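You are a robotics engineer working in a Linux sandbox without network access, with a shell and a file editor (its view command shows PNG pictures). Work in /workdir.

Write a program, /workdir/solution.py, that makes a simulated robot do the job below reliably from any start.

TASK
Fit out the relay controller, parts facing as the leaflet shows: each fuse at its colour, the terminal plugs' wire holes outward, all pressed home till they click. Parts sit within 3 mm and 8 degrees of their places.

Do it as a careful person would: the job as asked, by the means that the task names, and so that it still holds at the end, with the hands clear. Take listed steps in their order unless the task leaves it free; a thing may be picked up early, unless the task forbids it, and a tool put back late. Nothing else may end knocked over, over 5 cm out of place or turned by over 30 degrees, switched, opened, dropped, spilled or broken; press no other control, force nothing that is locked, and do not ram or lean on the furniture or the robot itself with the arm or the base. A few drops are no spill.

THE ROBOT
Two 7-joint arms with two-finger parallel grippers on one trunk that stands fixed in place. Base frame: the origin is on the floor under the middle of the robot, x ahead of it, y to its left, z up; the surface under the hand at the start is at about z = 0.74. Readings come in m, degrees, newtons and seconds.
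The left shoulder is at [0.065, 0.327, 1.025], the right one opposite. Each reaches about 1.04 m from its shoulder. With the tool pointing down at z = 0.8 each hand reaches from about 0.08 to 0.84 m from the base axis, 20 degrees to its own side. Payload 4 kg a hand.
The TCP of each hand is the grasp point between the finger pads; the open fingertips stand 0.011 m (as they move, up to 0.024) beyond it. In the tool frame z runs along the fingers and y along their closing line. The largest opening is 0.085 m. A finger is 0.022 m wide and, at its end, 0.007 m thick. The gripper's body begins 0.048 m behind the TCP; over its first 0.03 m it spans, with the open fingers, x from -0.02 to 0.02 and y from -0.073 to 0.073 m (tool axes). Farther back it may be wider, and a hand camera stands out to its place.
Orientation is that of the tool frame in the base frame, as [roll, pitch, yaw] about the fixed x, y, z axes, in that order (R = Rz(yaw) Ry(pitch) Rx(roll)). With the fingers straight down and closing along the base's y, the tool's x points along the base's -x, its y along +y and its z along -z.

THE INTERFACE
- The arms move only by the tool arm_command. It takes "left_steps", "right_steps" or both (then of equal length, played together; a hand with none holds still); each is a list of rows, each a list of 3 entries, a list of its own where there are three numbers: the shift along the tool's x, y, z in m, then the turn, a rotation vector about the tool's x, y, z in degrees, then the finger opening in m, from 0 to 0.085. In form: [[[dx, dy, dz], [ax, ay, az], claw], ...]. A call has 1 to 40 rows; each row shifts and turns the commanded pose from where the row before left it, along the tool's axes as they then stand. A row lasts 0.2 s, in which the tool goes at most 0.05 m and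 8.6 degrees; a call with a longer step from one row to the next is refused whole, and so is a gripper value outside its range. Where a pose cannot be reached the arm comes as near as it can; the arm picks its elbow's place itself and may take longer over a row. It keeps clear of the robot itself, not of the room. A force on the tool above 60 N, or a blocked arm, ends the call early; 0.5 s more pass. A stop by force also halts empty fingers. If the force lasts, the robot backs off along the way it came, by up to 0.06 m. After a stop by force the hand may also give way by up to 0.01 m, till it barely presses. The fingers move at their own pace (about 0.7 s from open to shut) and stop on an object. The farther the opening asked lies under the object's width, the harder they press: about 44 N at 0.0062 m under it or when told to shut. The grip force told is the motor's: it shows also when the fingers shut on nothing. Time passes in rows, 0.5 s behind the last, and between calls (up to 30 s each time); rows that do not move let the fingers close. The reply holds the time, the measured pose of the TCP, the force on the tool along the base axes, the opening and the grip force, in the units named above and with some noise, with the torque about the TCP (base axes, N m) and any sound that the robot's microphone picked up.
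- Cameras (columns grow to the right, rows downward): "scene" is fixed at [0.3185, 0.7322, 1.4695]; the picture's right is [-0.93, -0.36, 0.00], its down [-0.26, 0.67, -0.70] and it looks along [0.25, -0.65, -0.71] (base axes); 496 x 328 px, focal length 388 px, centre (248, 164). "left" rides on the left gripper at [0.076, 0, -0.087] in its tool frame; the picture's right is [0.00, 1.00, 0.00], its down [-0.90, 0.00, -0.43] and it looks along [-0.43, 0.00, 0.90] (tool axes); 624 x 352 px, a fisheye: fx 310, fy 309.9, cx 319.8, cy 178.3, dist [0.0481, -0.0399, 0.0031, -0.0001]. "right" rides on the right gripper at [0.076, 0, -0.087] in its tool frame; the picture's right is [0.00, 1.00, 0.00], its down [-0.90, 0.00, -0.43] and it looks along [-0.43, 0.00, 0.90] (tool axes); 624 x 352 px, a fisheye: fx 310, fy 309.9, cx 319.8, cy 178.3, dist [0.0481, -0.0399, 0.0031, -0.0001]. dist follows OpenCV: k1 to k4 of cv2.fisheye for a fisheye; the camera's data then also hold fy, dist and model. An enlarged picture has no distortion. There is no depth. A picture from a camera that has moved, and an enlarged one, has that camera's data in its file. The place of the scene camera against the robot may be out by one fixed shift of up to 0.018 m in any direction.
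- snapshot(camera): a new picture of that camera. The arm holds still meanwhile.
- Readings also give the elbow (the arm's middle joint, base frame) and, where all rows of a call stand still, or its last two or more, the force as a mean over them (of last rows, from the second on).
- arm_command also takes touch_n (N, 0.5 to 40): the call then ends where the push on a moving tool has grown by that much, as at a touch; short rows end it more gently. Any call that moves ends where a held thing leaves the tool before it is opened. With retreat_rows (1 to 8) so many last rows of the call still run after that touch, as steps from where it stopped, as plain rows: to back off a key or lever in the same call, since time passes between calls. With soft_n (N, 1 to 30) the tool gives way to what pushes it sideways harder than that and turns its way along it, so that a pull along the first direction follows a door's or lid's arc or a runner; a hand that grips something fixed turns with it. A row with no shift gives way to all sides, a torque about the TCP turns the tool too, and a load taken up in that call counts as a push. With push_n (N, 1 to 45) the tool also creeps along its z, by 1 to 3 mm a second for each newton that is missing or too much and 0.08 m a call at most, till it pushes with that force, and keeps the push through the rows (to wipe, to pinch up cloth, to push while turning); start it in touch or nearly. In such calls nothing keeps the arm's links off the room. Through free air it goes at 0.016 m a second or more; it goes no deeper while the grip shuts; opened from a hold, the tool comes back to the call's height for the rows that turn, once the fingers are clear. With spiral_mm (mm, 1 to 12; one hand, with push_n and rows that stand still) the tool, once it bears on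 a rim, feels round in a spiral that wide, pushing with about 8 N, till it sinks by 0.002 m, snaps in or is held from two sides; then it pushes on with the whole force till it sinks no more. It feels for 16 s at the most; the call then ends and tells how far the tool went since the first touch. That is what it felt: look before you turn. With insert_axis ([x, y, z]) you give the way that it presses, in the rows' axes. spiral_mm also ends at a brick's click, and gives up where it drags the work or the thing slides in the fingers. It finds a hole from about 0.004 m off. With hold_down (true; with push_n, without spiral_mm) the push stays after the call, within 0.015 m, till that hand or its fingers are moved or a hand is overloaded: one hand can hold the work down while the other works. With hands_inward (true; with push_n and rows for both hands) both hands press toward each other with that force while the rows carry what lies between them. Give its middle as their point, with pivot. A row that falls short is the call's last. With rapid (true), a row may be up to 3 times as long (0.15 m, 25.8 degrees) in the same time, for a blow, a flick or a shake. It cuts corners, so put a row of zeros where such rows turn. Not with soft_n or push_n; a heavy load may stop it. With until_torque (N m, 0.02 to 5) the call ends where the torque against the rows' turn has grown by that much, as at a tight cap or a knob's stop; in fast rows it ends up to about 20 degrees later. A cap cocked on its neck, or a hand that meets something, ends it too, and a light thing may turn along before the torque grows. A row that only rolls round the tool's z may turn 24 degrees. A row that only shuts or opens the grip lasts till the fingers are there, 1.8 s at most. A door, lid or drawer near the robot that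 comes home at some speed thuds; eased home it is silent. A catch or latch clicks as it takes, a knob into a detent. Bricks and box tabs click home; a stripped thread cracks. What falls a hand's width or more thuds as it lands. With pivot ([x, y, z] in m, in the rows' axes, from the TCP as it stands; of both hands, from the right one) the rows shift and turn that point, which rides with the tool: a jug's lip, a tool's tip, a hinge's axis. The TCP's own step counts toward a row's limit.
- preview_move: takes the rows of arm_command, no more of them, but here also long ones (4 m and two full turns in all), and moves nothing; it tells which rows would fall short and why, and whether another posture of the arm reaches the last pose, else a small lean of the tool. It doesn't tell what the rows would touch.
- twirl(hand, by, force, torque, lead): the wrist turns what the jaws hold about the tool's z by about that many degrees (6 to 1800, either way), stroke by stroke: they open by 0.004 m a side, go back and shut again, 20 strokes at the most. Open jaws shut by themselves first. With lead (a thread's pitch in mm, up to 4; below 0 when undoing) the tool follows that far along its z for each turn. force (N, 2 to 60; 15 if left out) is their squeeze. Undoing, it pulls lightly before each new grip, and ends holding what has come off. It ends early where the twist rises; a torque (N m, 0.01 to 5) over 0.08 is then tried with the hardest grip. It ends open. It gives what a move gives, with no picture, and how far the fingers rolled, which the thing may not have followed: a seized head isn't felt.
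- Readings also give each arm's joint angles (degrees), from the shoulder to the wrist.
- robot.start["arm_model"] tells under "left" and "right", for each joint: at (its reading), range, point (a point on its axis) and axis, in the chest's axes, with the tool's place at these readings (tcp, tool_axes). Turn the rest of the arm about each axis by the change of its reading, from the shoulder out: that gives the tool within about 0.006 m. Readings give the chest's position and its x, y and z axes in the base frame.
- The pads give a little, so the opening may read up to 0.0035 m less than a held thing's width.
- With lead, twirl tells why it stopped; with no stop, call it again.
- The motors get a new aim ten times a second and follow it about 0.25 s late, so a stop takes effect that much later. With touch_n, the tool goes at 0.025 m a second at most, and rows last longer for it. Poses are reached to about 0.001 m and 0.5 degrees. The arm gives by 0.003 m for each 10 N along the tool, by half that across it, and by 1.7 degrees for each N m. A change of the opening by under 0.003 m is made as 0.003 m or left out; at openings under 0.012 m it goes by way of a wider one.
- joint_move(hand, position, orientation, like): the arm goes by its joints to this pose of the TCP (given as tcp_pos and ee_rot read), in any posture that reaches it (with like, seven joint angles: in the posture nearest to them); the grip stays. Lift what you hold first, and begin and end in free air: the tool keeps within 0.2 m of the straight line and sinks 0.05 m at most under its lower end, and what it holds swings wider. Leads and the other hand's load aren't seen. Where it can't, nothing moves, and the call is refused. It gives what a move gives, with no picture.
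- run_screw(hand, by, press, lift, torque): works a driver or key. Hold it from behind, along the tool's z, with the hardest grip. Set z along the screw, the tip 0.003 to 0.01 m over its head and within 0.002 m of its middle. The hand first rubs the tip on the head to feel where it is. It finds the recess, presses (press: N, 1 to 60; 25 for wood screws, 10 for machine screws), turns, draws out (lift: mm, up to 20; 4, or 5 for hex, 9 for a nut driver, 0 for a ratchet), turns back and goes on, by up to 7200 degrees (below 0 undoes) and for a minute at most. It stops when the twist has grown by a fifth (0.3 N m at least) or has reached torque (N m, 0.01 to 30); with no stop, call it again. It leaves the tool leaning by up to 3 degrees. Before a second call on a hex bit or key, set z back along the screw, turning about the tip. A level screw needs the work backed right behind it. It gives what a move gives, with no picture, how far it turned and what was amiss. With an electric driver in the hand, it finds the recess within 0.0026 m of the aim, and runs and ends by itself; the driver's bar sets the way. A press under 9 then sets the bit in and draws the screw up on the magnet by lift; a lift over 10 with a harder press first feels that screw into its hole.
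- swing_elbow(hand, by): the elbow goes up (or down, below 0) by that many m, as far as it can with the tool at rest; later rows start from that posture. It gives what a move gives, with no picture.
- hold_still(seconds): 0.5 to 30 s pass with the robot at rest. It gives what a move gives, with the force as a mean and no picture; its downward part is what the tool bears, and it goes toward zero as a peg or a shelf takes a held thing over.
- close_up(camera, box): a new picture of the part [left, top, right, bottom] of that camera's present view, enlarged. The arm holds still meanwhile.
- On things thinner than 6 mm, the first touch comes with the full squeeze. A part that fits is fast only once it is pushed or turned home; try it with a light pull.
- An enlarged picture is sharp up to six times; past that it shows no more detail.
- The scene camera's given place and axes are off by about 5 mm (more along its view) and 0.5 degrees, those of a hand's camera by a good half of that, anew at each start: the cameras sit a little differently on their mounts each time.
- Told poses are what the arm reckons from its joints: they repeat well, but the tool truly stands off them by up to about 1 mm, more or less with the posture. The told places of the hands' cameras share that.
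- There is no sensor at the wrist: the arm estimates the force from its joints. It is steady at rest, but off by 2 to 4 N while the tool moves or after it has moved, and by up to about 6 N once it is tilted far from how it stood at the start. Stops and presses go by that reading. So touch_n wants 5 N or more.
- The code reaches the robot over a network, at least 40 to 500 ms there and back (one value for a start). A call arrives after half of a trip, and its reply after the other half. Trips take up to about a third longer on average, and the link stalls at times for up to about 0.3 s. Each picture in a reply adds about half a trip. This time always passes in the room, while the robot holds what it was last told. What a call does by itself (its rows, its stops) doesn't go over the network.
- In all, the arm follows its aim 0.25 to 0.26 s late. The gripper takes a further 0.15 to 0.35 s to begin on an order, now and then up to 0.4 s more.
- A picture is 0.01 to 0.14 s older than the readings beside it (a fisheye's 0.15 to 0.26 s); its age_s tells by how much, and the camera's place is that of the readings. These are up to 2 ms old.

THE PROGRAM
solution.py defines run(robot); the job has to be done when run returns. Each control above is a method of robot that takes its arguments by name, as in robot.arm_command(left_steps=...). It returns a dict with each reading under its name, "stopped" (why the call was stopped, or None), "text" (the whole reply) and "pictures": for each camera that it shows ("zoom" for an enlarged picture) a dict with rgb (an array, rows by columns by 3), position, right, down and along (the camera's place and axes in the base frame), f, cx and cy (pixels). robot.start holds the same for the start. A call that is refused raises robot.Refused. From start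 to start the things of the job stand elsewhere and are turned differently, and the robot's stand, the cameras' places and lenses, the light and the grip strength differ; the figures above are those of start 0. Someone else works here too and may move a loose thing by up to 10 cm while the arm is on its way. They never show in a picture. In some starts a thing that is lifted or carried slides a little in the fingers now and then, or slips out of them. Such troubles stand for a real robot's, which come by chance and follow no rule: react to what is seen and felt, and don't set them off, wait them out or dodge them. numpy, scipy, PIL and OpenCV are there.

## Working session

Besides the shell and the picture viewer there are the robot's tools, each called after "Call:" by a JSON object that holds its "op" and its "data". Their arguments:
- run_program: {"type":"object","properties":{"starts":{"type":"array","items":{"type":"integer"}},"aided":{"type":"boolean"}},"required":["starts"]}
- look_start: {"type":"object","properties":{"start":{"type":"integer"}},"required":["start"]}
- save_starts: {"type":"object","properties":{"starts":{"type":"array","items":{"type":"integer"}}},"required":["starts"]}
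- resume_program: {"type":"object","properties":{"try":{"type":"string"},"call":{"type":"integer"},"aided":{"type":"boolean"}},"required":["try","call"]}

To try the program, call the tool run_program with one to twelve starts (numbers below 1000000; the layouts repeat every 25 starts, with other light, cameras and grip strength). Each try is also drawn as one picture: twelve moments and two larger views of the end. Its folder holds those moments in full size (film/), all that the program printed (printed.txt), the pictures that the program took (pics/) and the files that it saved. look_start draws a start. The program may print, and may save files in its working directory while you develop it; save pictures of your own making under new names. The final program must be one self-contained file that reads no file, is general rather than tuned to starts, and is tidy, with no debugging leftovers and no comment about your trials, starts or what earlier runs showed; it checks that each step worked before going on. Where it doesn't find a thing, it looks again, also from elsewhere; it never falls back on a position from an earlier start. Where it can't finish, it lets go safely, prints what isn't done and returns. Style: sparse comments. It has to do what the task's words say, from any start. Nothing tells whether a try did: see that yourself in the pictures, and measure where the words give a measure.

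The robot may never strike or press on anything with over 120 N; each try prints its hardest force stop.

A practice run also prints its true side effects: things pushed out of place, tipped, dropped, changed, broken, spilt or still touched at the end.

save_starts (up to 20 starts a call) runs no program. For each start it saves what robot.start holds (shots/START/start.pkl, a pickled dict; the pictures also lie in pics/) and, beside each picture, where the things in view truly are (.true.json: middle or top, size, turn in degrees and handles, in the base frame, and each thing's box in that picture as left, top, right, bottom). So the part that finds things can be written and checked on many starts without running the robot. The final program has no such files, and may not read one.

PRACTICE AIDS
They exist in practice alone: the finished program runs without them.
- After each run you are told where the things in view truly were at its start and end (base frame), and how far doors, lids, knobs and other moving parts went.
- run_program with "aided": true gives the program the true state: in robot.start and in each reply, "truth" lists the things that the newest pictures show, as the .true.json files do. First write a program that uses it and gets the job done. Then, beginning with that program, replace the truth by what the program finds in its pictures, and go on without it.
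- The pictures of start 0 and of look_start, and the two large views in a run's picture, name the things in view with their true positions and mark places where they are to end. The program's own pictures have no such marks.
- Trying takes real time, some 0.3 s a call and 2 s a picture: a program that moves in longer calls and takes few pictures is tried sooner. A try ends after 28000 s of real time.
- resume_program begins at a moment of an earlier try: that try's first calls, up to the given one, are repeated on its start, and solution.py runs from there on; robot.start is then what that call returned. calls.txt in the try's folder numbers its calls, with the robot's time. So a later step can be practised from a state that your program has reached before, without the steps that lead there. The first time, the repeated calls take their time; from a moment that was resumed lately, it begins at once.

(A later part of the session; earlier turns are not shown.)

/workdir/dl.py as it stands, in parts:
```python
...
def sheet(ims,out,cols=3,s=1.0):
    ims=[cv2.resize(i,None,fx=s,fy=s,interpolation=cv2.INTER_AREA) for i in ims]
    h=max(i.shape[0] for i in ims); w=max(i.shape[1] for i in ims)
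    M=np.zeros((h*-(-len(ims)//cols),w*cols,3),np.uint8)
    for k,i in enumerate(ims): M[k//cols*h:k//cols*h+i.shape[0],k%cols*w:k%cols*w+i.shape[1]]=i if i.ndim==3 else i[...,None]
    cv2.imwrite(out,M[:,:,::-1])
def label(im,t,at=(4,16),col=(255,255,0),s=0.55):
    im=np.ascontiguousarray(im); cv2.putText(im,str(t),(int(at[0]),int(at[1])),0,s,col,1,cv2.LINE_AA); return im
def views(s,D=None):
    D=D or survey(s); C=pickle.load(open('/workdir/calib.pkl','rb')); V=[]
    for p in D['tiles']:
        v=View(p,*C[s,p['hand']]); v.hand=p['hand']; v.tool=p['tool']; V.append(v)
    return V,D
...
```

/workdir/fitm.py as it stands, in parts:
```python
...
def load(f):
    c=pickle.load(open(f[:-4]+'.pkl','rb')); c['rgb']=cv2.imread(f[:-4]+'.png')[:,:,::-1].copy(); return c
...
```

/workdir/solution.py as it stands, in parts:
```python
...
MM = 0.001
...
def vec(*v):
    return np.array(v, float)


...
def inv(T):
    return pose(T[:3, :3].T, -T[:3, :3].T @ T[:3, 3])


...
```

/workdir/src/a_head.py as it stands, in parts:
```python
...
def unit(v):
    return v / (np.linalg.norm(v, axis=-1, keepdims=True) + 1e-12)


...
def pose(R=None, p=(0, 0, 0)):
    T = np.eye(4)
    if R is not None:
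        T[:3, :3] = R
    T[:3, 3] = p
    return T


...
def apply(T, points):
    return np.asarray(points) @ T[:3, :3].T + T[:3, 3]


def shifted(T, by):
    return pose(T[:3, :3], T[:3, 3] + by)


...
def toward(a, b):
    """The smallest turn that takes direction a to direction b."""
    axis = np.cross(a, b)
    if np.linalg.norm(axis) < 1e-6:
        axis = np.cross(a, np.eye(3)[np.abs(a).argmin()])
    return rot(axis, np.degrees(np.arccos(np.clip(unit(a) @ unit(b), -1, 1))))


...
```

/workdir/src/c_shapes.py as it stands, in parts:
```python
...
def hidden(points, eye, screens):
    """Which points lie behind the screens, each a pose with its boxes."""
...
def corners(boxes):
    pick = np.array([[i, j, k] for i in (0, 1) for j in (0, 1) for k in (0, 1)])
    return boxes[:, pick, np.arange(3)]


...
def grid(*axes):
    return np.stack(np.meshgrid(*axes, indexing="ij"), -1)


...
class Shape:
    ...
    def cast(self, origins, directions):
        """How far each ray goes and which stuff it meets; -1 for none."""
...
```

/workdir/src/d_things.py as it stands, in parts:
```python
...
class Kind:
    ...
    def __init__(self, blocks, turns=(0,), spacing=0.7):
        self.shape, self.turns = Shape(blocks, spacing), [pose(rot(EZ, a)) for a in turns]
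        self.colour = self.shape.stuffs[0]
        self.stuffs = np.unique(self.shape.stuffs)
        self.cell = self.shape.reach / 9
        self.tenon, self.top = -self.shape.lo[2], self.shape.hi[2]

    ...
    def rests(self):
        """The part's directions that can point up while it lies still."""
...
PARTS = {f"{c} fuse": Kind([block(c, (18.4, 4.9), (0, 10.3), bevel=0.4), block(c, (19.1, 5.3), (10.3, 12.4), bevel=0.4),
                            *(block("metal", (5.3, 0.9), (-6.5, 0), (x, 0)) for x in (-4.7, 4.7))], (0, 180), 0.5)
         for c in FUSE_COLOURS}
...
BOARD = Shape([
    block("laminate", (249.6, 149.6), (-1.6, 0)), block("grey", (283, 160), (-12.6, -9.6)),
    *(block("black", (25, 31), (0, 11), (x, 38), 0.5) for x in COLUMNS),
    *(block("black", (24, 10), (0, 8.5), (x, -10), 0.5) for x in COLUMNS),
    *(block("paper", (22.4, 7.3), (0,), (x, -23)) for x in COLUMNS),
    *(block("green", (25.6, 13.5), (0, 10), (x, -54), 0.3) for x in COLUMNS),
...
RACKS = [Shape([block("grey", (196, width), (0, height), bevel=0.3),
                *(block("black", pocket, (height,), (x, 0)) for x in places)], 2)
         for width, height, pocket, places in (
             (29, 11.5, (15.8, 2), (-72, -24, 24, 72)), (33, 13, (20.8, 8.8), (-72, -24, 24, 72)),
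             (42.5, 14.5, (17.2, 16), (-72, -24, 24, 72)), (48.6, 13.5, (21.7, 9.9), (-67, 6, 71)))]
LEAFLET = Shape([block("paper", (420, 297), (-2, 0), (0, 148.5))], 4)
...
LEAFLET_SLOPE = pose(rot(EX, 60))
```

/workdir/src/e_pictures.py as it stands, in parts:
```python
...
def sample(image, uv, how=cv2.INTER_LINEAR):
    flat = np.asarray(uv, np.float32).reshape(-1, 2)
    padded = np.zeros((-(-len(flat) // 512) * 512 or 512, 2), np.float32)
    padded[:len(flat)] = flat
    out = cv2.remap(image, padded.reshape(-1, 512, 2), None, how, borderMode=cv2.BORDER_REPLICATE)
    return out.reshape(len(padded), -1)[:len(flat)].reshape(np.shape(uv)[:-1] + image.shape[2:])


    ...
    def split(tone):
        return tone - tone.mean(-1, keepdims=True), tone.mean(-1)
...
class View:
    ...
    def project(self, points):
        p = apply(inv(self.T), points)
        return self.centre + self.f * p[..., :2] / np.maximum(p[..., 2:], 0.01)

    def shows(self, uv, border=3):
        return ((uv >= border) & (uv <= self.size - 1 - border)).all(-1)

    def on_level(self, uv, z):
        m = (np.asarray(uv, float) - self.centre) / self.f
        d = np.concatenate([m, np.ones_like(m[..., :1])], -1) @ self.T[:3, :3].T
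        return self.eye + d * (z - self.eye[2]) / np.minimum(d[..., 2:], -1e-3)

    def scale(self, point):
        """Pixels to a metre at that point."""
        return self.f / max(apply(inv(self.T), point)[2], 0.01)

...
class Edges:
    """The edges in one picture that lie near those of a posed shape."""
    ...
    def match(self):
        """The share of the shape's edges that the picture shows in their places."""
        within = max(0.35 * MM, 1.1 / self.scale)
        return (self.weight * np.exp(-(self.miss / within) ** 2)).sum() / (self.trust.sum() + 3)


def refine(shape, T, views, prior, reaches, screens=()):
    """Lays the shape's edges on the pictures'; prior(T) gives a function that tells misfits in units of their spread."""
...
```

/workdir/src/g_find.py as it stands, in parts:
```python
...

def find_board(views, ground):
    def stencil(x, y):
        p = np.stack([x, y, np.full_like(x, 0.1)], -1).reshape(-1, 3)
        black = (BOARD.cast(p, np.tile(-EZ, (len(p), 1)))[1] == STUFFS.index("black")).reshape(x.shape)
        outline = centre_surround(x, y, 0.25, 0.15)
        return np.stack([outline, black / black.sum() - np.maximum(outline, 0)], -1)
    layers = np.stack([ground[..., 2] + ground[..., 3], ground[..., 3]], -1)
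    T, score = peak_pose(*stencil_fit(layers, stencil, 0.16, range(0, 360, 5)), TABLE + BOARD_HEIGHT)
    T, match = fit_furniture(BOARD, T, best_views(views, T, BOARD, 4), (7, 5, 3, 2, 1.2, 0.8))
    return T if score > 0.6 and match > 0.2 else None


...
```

View /workdir/start0/pics/000_scene.png

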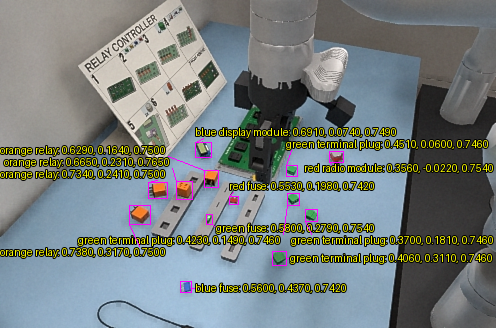

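```bash
cd /workdir && cat > t7.py <<'EOF'
from dl import *
V,D=views(25)
sheet([label(v.rgb.copy(),i) for i,v in enumerate(V)],'v/a.png',6,0.5)
print([round(v.scale(vec(*v.on_level(v.size/2,TABLE)))/1000,2) for v in V])
EOF
python3 t7.py; ls runs runs/007* | head -80
```

```text
[np.float64(1.95), np.float64(1.95), np.float64(1.95), np.float64(1.95), np.float64(1.93), np.float64(1.92), np.float64(1.93), np.float64(1.92), np.float64(1.93), np.float64(1.92), np.float64(1.89), np.float64(1.89), np.float64(1.9), np.float64(1.89), np.float64(1.93), np.float64(1.93), np.float64(1.93), np.float64(1.92)]
runs:
003_start0
004_start0
005_start0
006_start0
007_start1
007_start10
007_start14
007_start19
007_start2
007_start3
008_start0
009_start0
010_start0
011_start25
011_start26
011_start27
011_start28
011_start29
011_start30
011_start31
011_start32
011_start33
011_start34
011_start35
011_start36
012_start37
012_start38
012_start39
012_start40
012_start41
012_start42
012_start43
012_start44
012_start45
012_start46
012_start47
012_start48

runs/007_start1:
calls.txt
film
film.png
pics
printed.txt
solution.py
z_000_survey.pkl
z_000_survey.png
z_001_part.pkl
z_001_part.png
z_002_survey.pkl
z_002_survey.png
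z_003_part.pkl
z_003_part.png
z_004_part.pkl
z_004_part.png
z_005_part.pkl
z_005_part.png
z_006_part.pkl
z_006_part.png
z_007_part.pkl
z_007_part.png
z_008_survey.pkl
z_008_survey.png
z_009_part.pkl
z_009_part.png
z_010_part.pkl
z_010_part.png
z_011_part.pkl
z_011_part.png
z_012_part.pkl
z_012_part.png
z_013_part.pkl
z_013_part.png
z_014_survey.pkl
z_014_survey.png
z_015_part.pkl
z_015_part.png
z_016_part.pkl
z_016_part.png
```

View /workdir/v/a.png

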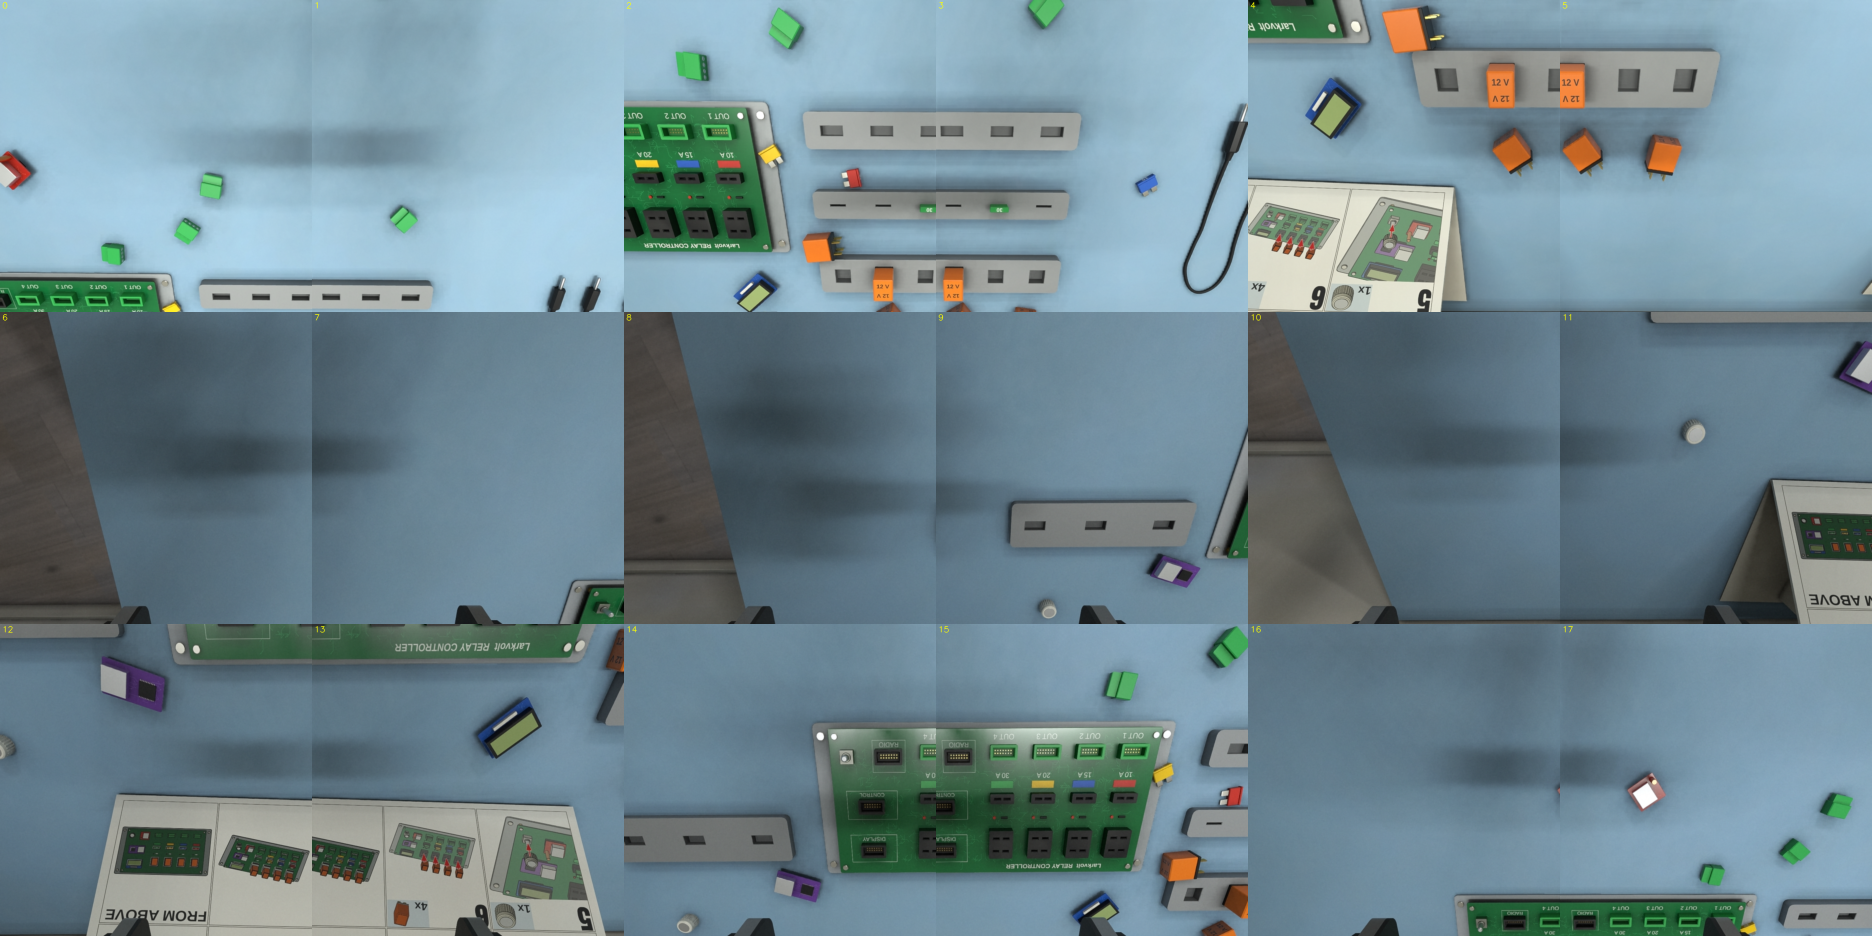

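```bash
cd /workdir && python3 - <<'EOF'
import re
s=open('src/g_find.py').read()
s=s.replace('''def find_board(views, ground):
    def stencil(x, y):
        p = np.stack([x, y, np.full_like(x, 0.1)], -1).reshape(-1, 3)
        black = (BOARD.cast(p, np.tile(-EZ, (len(p), 1)))[1] == STUFFS.index("black")).reshape(x.shape)
''','''def find_board(views, ground):
    def stencil(x, y):
        sockets = BOARD.boxes[BOARD.stuffs == STUFFS.index("black")]
        black = sum((lo[0] < x) & (x < hi[0]) & (lo[1] < y) & (y < hi[1]) for lo, hi in sockets)
''')
open('src/g_find.py','w').write(s)
EOF
cat > src/h_parts.py <<'EOF'


# ---------------------------------------------------------------- finding the parts

def near(solids, point, reach):
    def within(T, shape):
        local = apply(inv(T), point)
        return np.linalg.norm(local - np.clip(local, shape.lo, shape.hi)) < reach
    return [solid for solid in solids if within(*solid)]


def screens_of(solids):
    return [(T, shape.cores) for T, shape in solids]


def sunk(points, solids):
    """How deep each point lies in the solids."""
    return np.max([np.full(len(points), -1.0), *(shape.depth(apply(inv(T), points)) for T, shape in solids)], 0)


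class Sight:
    """What a view shows that the known solids do not explain; paper may show any colour."""

    def __init__(self, view, solids):
        self.view, self.solids = view, solids
        masks = np.zeros((len(STUFFS) + 1, *(view.size[::-1] // 2 + 1).astype(int)), np.uint8)
        masks[STUFFS.index("mat")] = 1
        painted = [(T, shape.boxes, shape.stuffs) for T, shape in solids]
        for T, boxes, stuffs in painted + [(T, boxes, [-1] * len(boxes)) for T, boxes in view.screens]:
            for points, stuff in zip(apply(T, corners(boxes + vec(-1, 1)[:, None] * 1.2 * MM)), stuffs):
                if apply(inv(view.T), points)[:, 2].max() > 0.02:
                    cv2.fillConvexPoly(masks[stuff], cv2.convexHull((view.project(points) / 2).round().astype(np.int32)), 1)
        masks[:-1] |= masks[STUFFS.index("paper")]
        self.allowed = np.packbits(masks, 0).transpose(1, 2, 0).copy()

    def odds(self, uv):
        """How much likelier each stuff is than the backdrop, from -1 to 1."""
        allowed = np.unpackbits(sample(self.allowed, uv / 2, cv2.INTER_NEAREST), -1)[..., :len(STUFFS) + 1] > 0
        stuffs = self.view.stuffs(uv)
        backdrop = np.where(allowed[..., :-1], stuffs, -9).max(-1, keepdims=True)
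        return np.tanh((stuffs - backdrop) / 3) * (self.view.shows(uv, 0) & ~allowed[..., -1])[..., None]

    def seeds(self, names):
        """Spots that have the colours of these parts: strength, name and place."""
        view = self.view
        pitch = 1.5 * MM * view.scale(view.on_level(view.size / 2, TABLE))
        uv = grid(np.arange(0, view.size[0], pitch), np.arange(0, view.size[1], pitch))
        odds, found = np.maximum(self.odds(uv), 0), []
        for name in names:
            kind = PARTS[name]
            layer, blur = odds[..., kind.telling].max(-1), np.sqrt(kind.area) / (6 * MM)
            spots = ndimage.gaussian_filter(layer, blur) - ndimage.gaussian_filter(layer, 3 * blur)
            peaks = (spots > 0.12) & (spots == ndimage.maximum_filter(spots, int(4 * blur) | 1))
            found += [(s, name, view.on_level(p, TABLE + 0.01)) for s, p in zip(spots[peaks], uv[peaks])]
        return found

    def guesses(self, kind, point):
        """Poses whose templates fit about that point, best first, each with its score and whether it lies flat."""
        view, (frames, shares) = self.view, kind.templates
        F = toward(EZ, unit(point - view.eye))
        steps = (np.arange(83) - 41) * kind.cell / 2
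        fine = self.odds(view.project(point + grid(steps, steps, [0])[:, :, 0] @ F.T))[..., kind.stuffs]
        fine = cv2.GaussianBlur(fine.astype(np.float32), (0, 0), 0.6)
        cells = grid(*[np.arange(-14, 15) * 2.0] * 2, [0])[:, :, 0]
        turns, middles, scores = [], [], []
        for roll in (rot(EZ, a) for a in range(0, 360, 12)):
            patch = sample(fine, (cells @ roll.T)[..., 1::-1] + 41).reshape(29, 29, -1)
            windows = np.lib.stride_tricks.sliding_window_view(patch, (19, 19, len(kind.stuffs)))
            fits = windows.reshape(121, -1) @ shares.T
            turns.append(F @ roll @ frames.transpose(0, 2, 1))
            middles.append(point + cells[9:20, 9:20].reshape(-1, 3)[fits.argmax(0)] @ (F @ roll).T * kind.cell / 2)
            scores.append(fits.max(0) * kind.cell ** 2 / kind.area)
        turns, middles, scores = (np.concatenate(c) for c in (turns, middles, scores))
        nearness = turns[:, 2] @ kind.rests.T
        guesses = []
        for flat, count in ((True, 5), (False, 2)):
            left = np.where((nearness.max(1) > 0.98) == flat, scores, -np.inf)
            for _ in range(count):
                i = left.argmax()
                R = toward(turns[i] @ kind.rests[nearness[i].argmax()], EZ) @ turns[i] if flat else turns[i]
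                if left[i] > max(0.6 * scores.max(), 0):
                    guesses.append((scores[i], pose(R, middles[i] - R @ kind.shape.middle), flat))
                for S in kind.turns:
                    left[(turns * (turns[i] @ S[:3, :3])).sum((1, 2)) > 2.6] = -np.inf
        return sorted(guesses, key=lambda g: -g[0])

    def colour_fit(self, kind, T, screens):
        """How well the colours bear out the part at that pose, about 1 at best."""
        eye, middle = self.view.eye, apply(T, kind.shape.middle)
        steps = (np.arange(30) - 14.5) * kind.cell * 0.6
        rays = unit(middle - eye + grid(steps, steps, [0]).reshape(-1, 3) @ toward(EZ, middle - eye).T)
        way, stuff = kind.shape.cast(apply(inv(T), eye), rays @ T[:3, :3])
        points, stuff = eye + rays[stuff >= 0] * way[stuff >= 0, None], stuff[stuff >= 0]
        odds = self.odds(self.view.project(points))[np.arange(len(stuff)), stuff]
        return odds[~hidden(points, eye, screens)].sum() * (kind.cell * 0.6) ** 2 / kind.area


def settle(kind, T, eye, solids):
    """Slides the pose along the line of sight to its lowest clear place; the tenon may be sunk in furniture."""
    way = eye - apply(T, kind.shape.middle)
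    way /= way[2]
    T = shifted(T, way * (TABLE - apply(T, kind.hull)[:, 2].min()))
    body = apply(T, kind.body)
    lift = 0.0
    while lift < 0.04 and (depth := sunk(body + lift * way, solids).max()) > 1.3 * MM:
        lift += max(depth - 1.2 * MM, 0.7 * MM)
    depth = sunk(body + lift * way, solids).max()
    if depth > 0 and sunk(body + (lift + depth) * way, solids).max() < 0.1 * MM:
        lift += depth
    return shifted(T, lift * way)


def judge(kind, T, sights, screens):
    """Scores a pose by its colours and by its edges."""
    edges = [Edges(kind.shape, T, sight.view, 0.8 * MM, screens) for sight in sights]
    colours = [sight.colour_fit(kind, T, screens) for sight in sights]
    return np.average([colours, [e.match() for e in edges]], 1, [e.share + 1e-3 for e in edges])


def fit_part(kind, guesses, sights):
    """The best of the guesses once laid on the edges: its score and pose."""
    eye, views = sights[0].view.eye, [sight.view for sight in sights]
    solids = near(sights[0].solids, apply(guesses[0][1], kind.shape.middle), kind.shape.reach + 0.02)
    screens = screens_of(solids)

    def resting(flat):
        def prior(T0):
            height = apply(settle(kind, T0, eye, solids), kind.shape.middle)[2]
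            up = kind.rests[(kind.rests @ T0[2, :3]).argmax()]
            return lambda T: np.r_[(apply(T, kind.shape.middle)[2] - height) / (0.3 * MM), flat * T[:2, :3] @ up / 0.002]
        return prior

    def tried(T, flat, reaches):
        T = refine(kind.shape, T, views, resting(flat), reaches, screens)
        parts = judge(kind, T, sights, screens)
        return parts.sum() - (0 if flat else 0.08), T, flat, parts
    tries = [tried(settle(kind, T, eye, solids), flat, (2.5, 1.6, 1)) for _, T, flat in guesses]
    tries.sort(key=lambda t: -t[0])
    tries = [tried(T, flat, (1.5, 1, 0.7)) for _, T, flat, _ in tries[:2]] + [tried(tries[0][1], False, (2, 1.4, 1, 0.7))]
    return max(tries, key=lambda t: t[0])


def find_parts(views, solids, wanted):
    """Looks for the parts named in the list; gives the name and pose of each that is found."""
    sights = [Sight(view, solids) for view in views]
    spots = []
    for strength, name, point, sight in sorted(((*seed, s) for s in sights for seed in s.seeds(set(wanted))), key=lambda s: -s[0]):
        uv = sight.view.project(point)
        room = min(uv.min(), (sight.view.size - uv).min()) / sight.view.scale(point) / PARTS[name].shape.reach
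        entry = (strength * min(room, 1.3) * sight.view.scale(point), point, sight)
        same = [s for n, s in spots if n == name and np.linalg.norm(s[0][1] - point) < 0.9 * PARTS[name].shape.reach]
        same[0].append(entry) if same else spots.append((name, [entry]))
    queue = []
    for name, entries in spots:
        entries.sort(key=lambda e: -e[0])
        guesses = entries[0][2].guesses(PARTS[name], entries[0][1])
        if guesses and guesses[0][0] > 0.2:
            queue.append((name, guesses, list({id(s): s for worth, _, s in entries if worth > 0.6 * entries[0][0]}.values())[:3]))
    fits = []
    for name in set(wanted):
        mine = sorted((q for q in queue if q[0] == name), key=lambda q: -q[1][0][0])
        fits += [(name, *fit_part(PARTS[name], guesses, seen)) for _, guesses, seen in mine[:wanted.count(name) + 5]]
    return fits
EOF
python3 - <<'EOF'
s=open('/workdir/src/d_things.py').read()
s=s.replace('''        self.colour = self.shape.stuffs[0]
        self.stuffs = np.unique(self.shape.stuffs)
''','''        self.stuffs = np.unique(self.shape.stuffs)
        self.telling = [self.shape.stuffs[0], *(k for k in self.stuffs if STUFFS[k] == "olive")]
''')
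open('/workdir/src/d_things.py','w').write(s)
EOF
cat >> dl.py <<'EOF'
def furn(s):
    F={**pickle.load(open('/workdir/furn_a.pkl','rb')),**pickle.load(open('/workdir/furn_b.pkl','rb'))}
    B,Lf,R=F[s]
    return [(B,BOARD),*((T,RACKS[k]) for T,k in R),(Lf@LEAFLET_SLOPE,LEAFLET)]
def tname(n): return {'green terminal plug':'plug','white knob':'knob','orange relay':'relay'}.get(n, n if 'fuse' in n else n.split(' ',1)[1])
WANT=[n for n in PARTS for _ in range(4 if n in('plug','relay') else 1)]
EOF
cat > t8.py <<'EOF'
from dl import *
cv2.setNumThreads(1)
s=int(sys.argv[1]); V,D=views(s); S=furn(s)
t=time.time()
for k in PARTS.values(): k.templates; k.rests
print('templ',time.time()-t, {n:(len(k.rests),round(k.area*1e6)) for n,k in PARTS.items()}); t=time.time()
F=find_parts(V,S,WANT); print('find',time.time()-t)
for name,score,T,flat,parts in sorted(F,key=lambda f:(f[0],-f[1])):
    c=apply(T,PARTS[name].shape.middle)
    tr=min(D['truth'],key=lambda t:np.linalg.norm(t['centre']-c))
    print(f"{name:15s} {score:.2f}",parts,int(flat),(c*1000).round(),round(np.degrees(np.arccos(T[2,2]))),'|',tname(tr['name']),((c-tr['centre'])*1000).round(1),tr['tilt'])
EOF
OMP_NUM_THREADS=1 python3 t8.py 25
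```

```text
templ 3.12994647026062 {'red fuse': (6, 223), 'blue fuse': (6, 223), 'yellow fuse': (6, 223), 'green fuse': (6, 223), 'plug': (6, 448), 'display module': (7, 996), 'control module': (8, 898), 'radio module': (12, 662), 'knob': (34, 367), 'relay': (6, 1076)}
find 15.667251586914062
blue fuse       1.88 [1.07 0.82] 1 [560. 438. 742.] 89 | blue fuse [0.4 1.  0.4] 87
blue fuse       0.93 [0.54 0.39] 1 [362. -23. 743.] 90 | radio module [  5.9  -0.7 -11.3] 0
blue fuse       0.83 [0.28 0.63] 0 [678.  93. 751.] 34 | display module [-13.4  19.4   1.7] 0
blue fuse       0.81 [0.23 0.66] 0 [706.  56. 750.] 172 | display module [ 14.7 -18.2   1.4] 0
blue fuse       0.77 [0.46 0.31] 1 [677.  77. 750.] 88 | display module [-13.6   3.1   1.1] 0
blue fuse       0.67 [0.39 0.29] 1 [700.  61. 742.] 89 | display module [  9.4 -12.9  -6.9] 0
control module  1.83 [1.17 0.65] 1 [ 656. -199.  748.] 0 | control module [ 2.3 -1.  -0.9] 0
control module  0.70 [0.31 0.47] 0 [353. -26. 765.] 75 | radio module [-2.8 -3.6 11. ] 0
display module  0.96 [0.68 0.36] 0 [ 513. -648.  764.] 79 | knob [-191.6 -305.6   16.5] 0
display module  0.82 [0.7 0.2] 0 [ 840. -243.  759.] 51 | knob [134.5  99.3  10.7] 0
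display module  0.78 [0.72 0.14] 0 [ 896. -238.  763.] 54 | knob [190.6 103.5  14.6] 0
display module  0.66 [0.62 0.04] 1 [ 932. -670.  750.] 39 | knob [ 227.4 -328.2    1.7] 0
display module  0.64 [0.64 0.  ] 1 [ 779. -674.  749.] 0 | knob [  73.7 -331.6    1.2] 0
display module  0.64 [0.63 0.01] 1 [ 970. -708.  750.] 39 | knob [ 264.8 -366.1    1.7] 0
green fuse      1.32 [1.06 0.27] 1 [424. 152. 743.] 89 | plug [ 1.2  2.8 -3.5] 90
green fuse      1.25 [1.   0.25] 1 [408. 314. 743.] 90 | plug [ 2.5  3.  -3.1] 90
green fuse      1.23 [1.02 0.21] 1 [372. 182. 743.] 90 | plug [ 2.2  1.1 -3.1] 90
green fuse      1.20 [0.99 0.21] 1 [426. 149. 743.] 90 | plug [ 3.3 -0.2 -3.3] 90
green fuse      1.19 [1.04 0.15] 1 [450.  59. 743.] 89 | plug [-0.7 -1.3 -3.1] 90
green fuse      1.10 [0.71 0.39] 1 [362. -23. 743.] 90 | radio module [  5.9  -0.7 -11.3] 0
knob            1.08 [0.88 0.2 ] 1 [ 841. -640.  749.] 90 | knob [ 136.4 -297.6    1.5] 0
knob            1.05 [0.86 0.19] 1 [ 782. -640.  749.] 90 | knob [  77.4 -297.7    1.4] 0
knob            1.03 [0.9  0.21] 0 [ 389. -638.  752.] 140 | knob [-316.1 -295.6    3.8] 0
knob            1.02 [0.92 0.11] 1 [ 736. -652.  749.] 90 | knob [  31.4 -310.4    1.4] 0
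knob            1.01 [0.89 0.2 ] 0 [ 773. -639.  751.] 110 | knob [  68.4 -296.6    3.1] 0
knob            0.92 [0.91 0.01] 1 [ 914. -647.  748.] 180 | knob [ 209.3 -305.3   -0.2] 0
plug            1.64 [0.97 0.66] 1 [371. 181. 745.] 90 | plug [ 1.1  0.5 -1. ] 90
plug            1.55 [0.93 0.62] 1 [422. 150. 745.] 90 | plug [-0.5  1.  -0.6] 90
plug            1.52 [0.9  0.69] 0 [407. 313. 748.] 77 | plug [1.4 2.1 1.8] 90
plug            1.23 [0.81 0.43] 1 [450.  62. 746.] 90 | plug [-0.9  1.7 -0.3] 90
plug            0.79 [0.31 0.48] 1 [360. -22. 746.] 90 | radio module [ 4.2 -0.1 -7.7] 0
radio module    1.41 [0.77 0.63] 1 [356. -23. 755.] 0 | radio module [ 0.3 -1.1  1.5] 0
radio module    0.99 [0.27 0.72] 1 [ 653. -204.  756.] 61 | control module [-1.5 -6.5  6.8] 0
radio module    0.66 [0.36 0.3 ] 1 [628. 156. 754.] 0 | relay [-1.1 -8.   4.5] 90
radio module    0.61 [0.29 0.4 ] 0 [730. 319. 752.] 142 | relay [-7.7  2.   2. ] 90
radio module    0.53 [0.3  0.22] 1 [726. 236. 754.] 42 | relay [-8.1 -4.7  3.5] 90
radio module    0.50 [0.28 0.3 ] 0 [625. 164. 760.] 61 | relay [-4.3 -0.4 10.1] 90
red fuse        1.55 [1.01 0.54] 1 [553. 198. 743.] 90 | red fuse [0.3 0.2 0.8] 87
red fuse        1.31 [1.08 0.31] 0 [353. -18. 748.] 119 | radio module [-2.9  4.  -6.1] 0
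red fuse        1.22 [0.83 0.38] 1 [357. -26. 743.] 90 | radio module [  1.1  -4.1 -11.4] 0
red fuse        1.21 [0.75 0.55] 0 [720. 234. 750.] 116 | relay [-14.4  -7.3   0.3] 90
red fuse        1.18 [0.78 0.48] 0 [360. -27. 745.] 76 | radio module [ 4.3 -5.  -9.1] 0
red fuse        1.13 [0.86 0.36] 0 [354. -24. 744.] 76 | radio module [-2.1 -2.3 -9.8] 0
relay           1.55 [0.7  0.85] 1 [665. 232. 764.] 0 | relay [-0.2  0.7 -0.5] 0
relay           1.53 [0.81 0.73] 1 [739. 318. 750.] 90 | relay [0.5 1.1 0.3] 90
relay           1.52 [0.78 0.73] 1 [733. 242. 750.] 90 | relay [-0.7  0.6  0.1] 90
relay           1.34 [0.77 0.57] 1 [629. 165. 749.] 90 | relay [-0.3  0.7 -0.6] 90
relay           1.00 [0.27 0.81] 0 [354. -24. 762.] 22 | radio module [-2.3 -1.9  7.9] 0
yellow fuse     1.54 [0.98 0.56] 1 [531. 120. 742.] 90 | yellow fuse [ 0.2  0.6 -2.6] 87
yellow fuse     1.06 [0.7  0.35] 1 [362. -23. 743.] 89 | radio module [  5.9  -0.7 -11.5] 0
yellow fuse     0.86 [0.58 0.27] 1 [679. 232. 756.] 90 | relay [14.3  0.6 -8.8] 0
yellow fuse     0.86 [0.65 0.2 ] 1 [751. 324. 743.] 89 | relay [13.1  6.6 -7.5] 90
yellow fuse     0.78 [0.65 0.21] 0 [700.  72. 748.] 52 | display module [ 9.2 -2.2 -0.8] 0
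yellow fuse     0.67 [0.56 0.11] 1 [692.  82. 749.] 0 | display module [0.6 8.  0.3] 0
```

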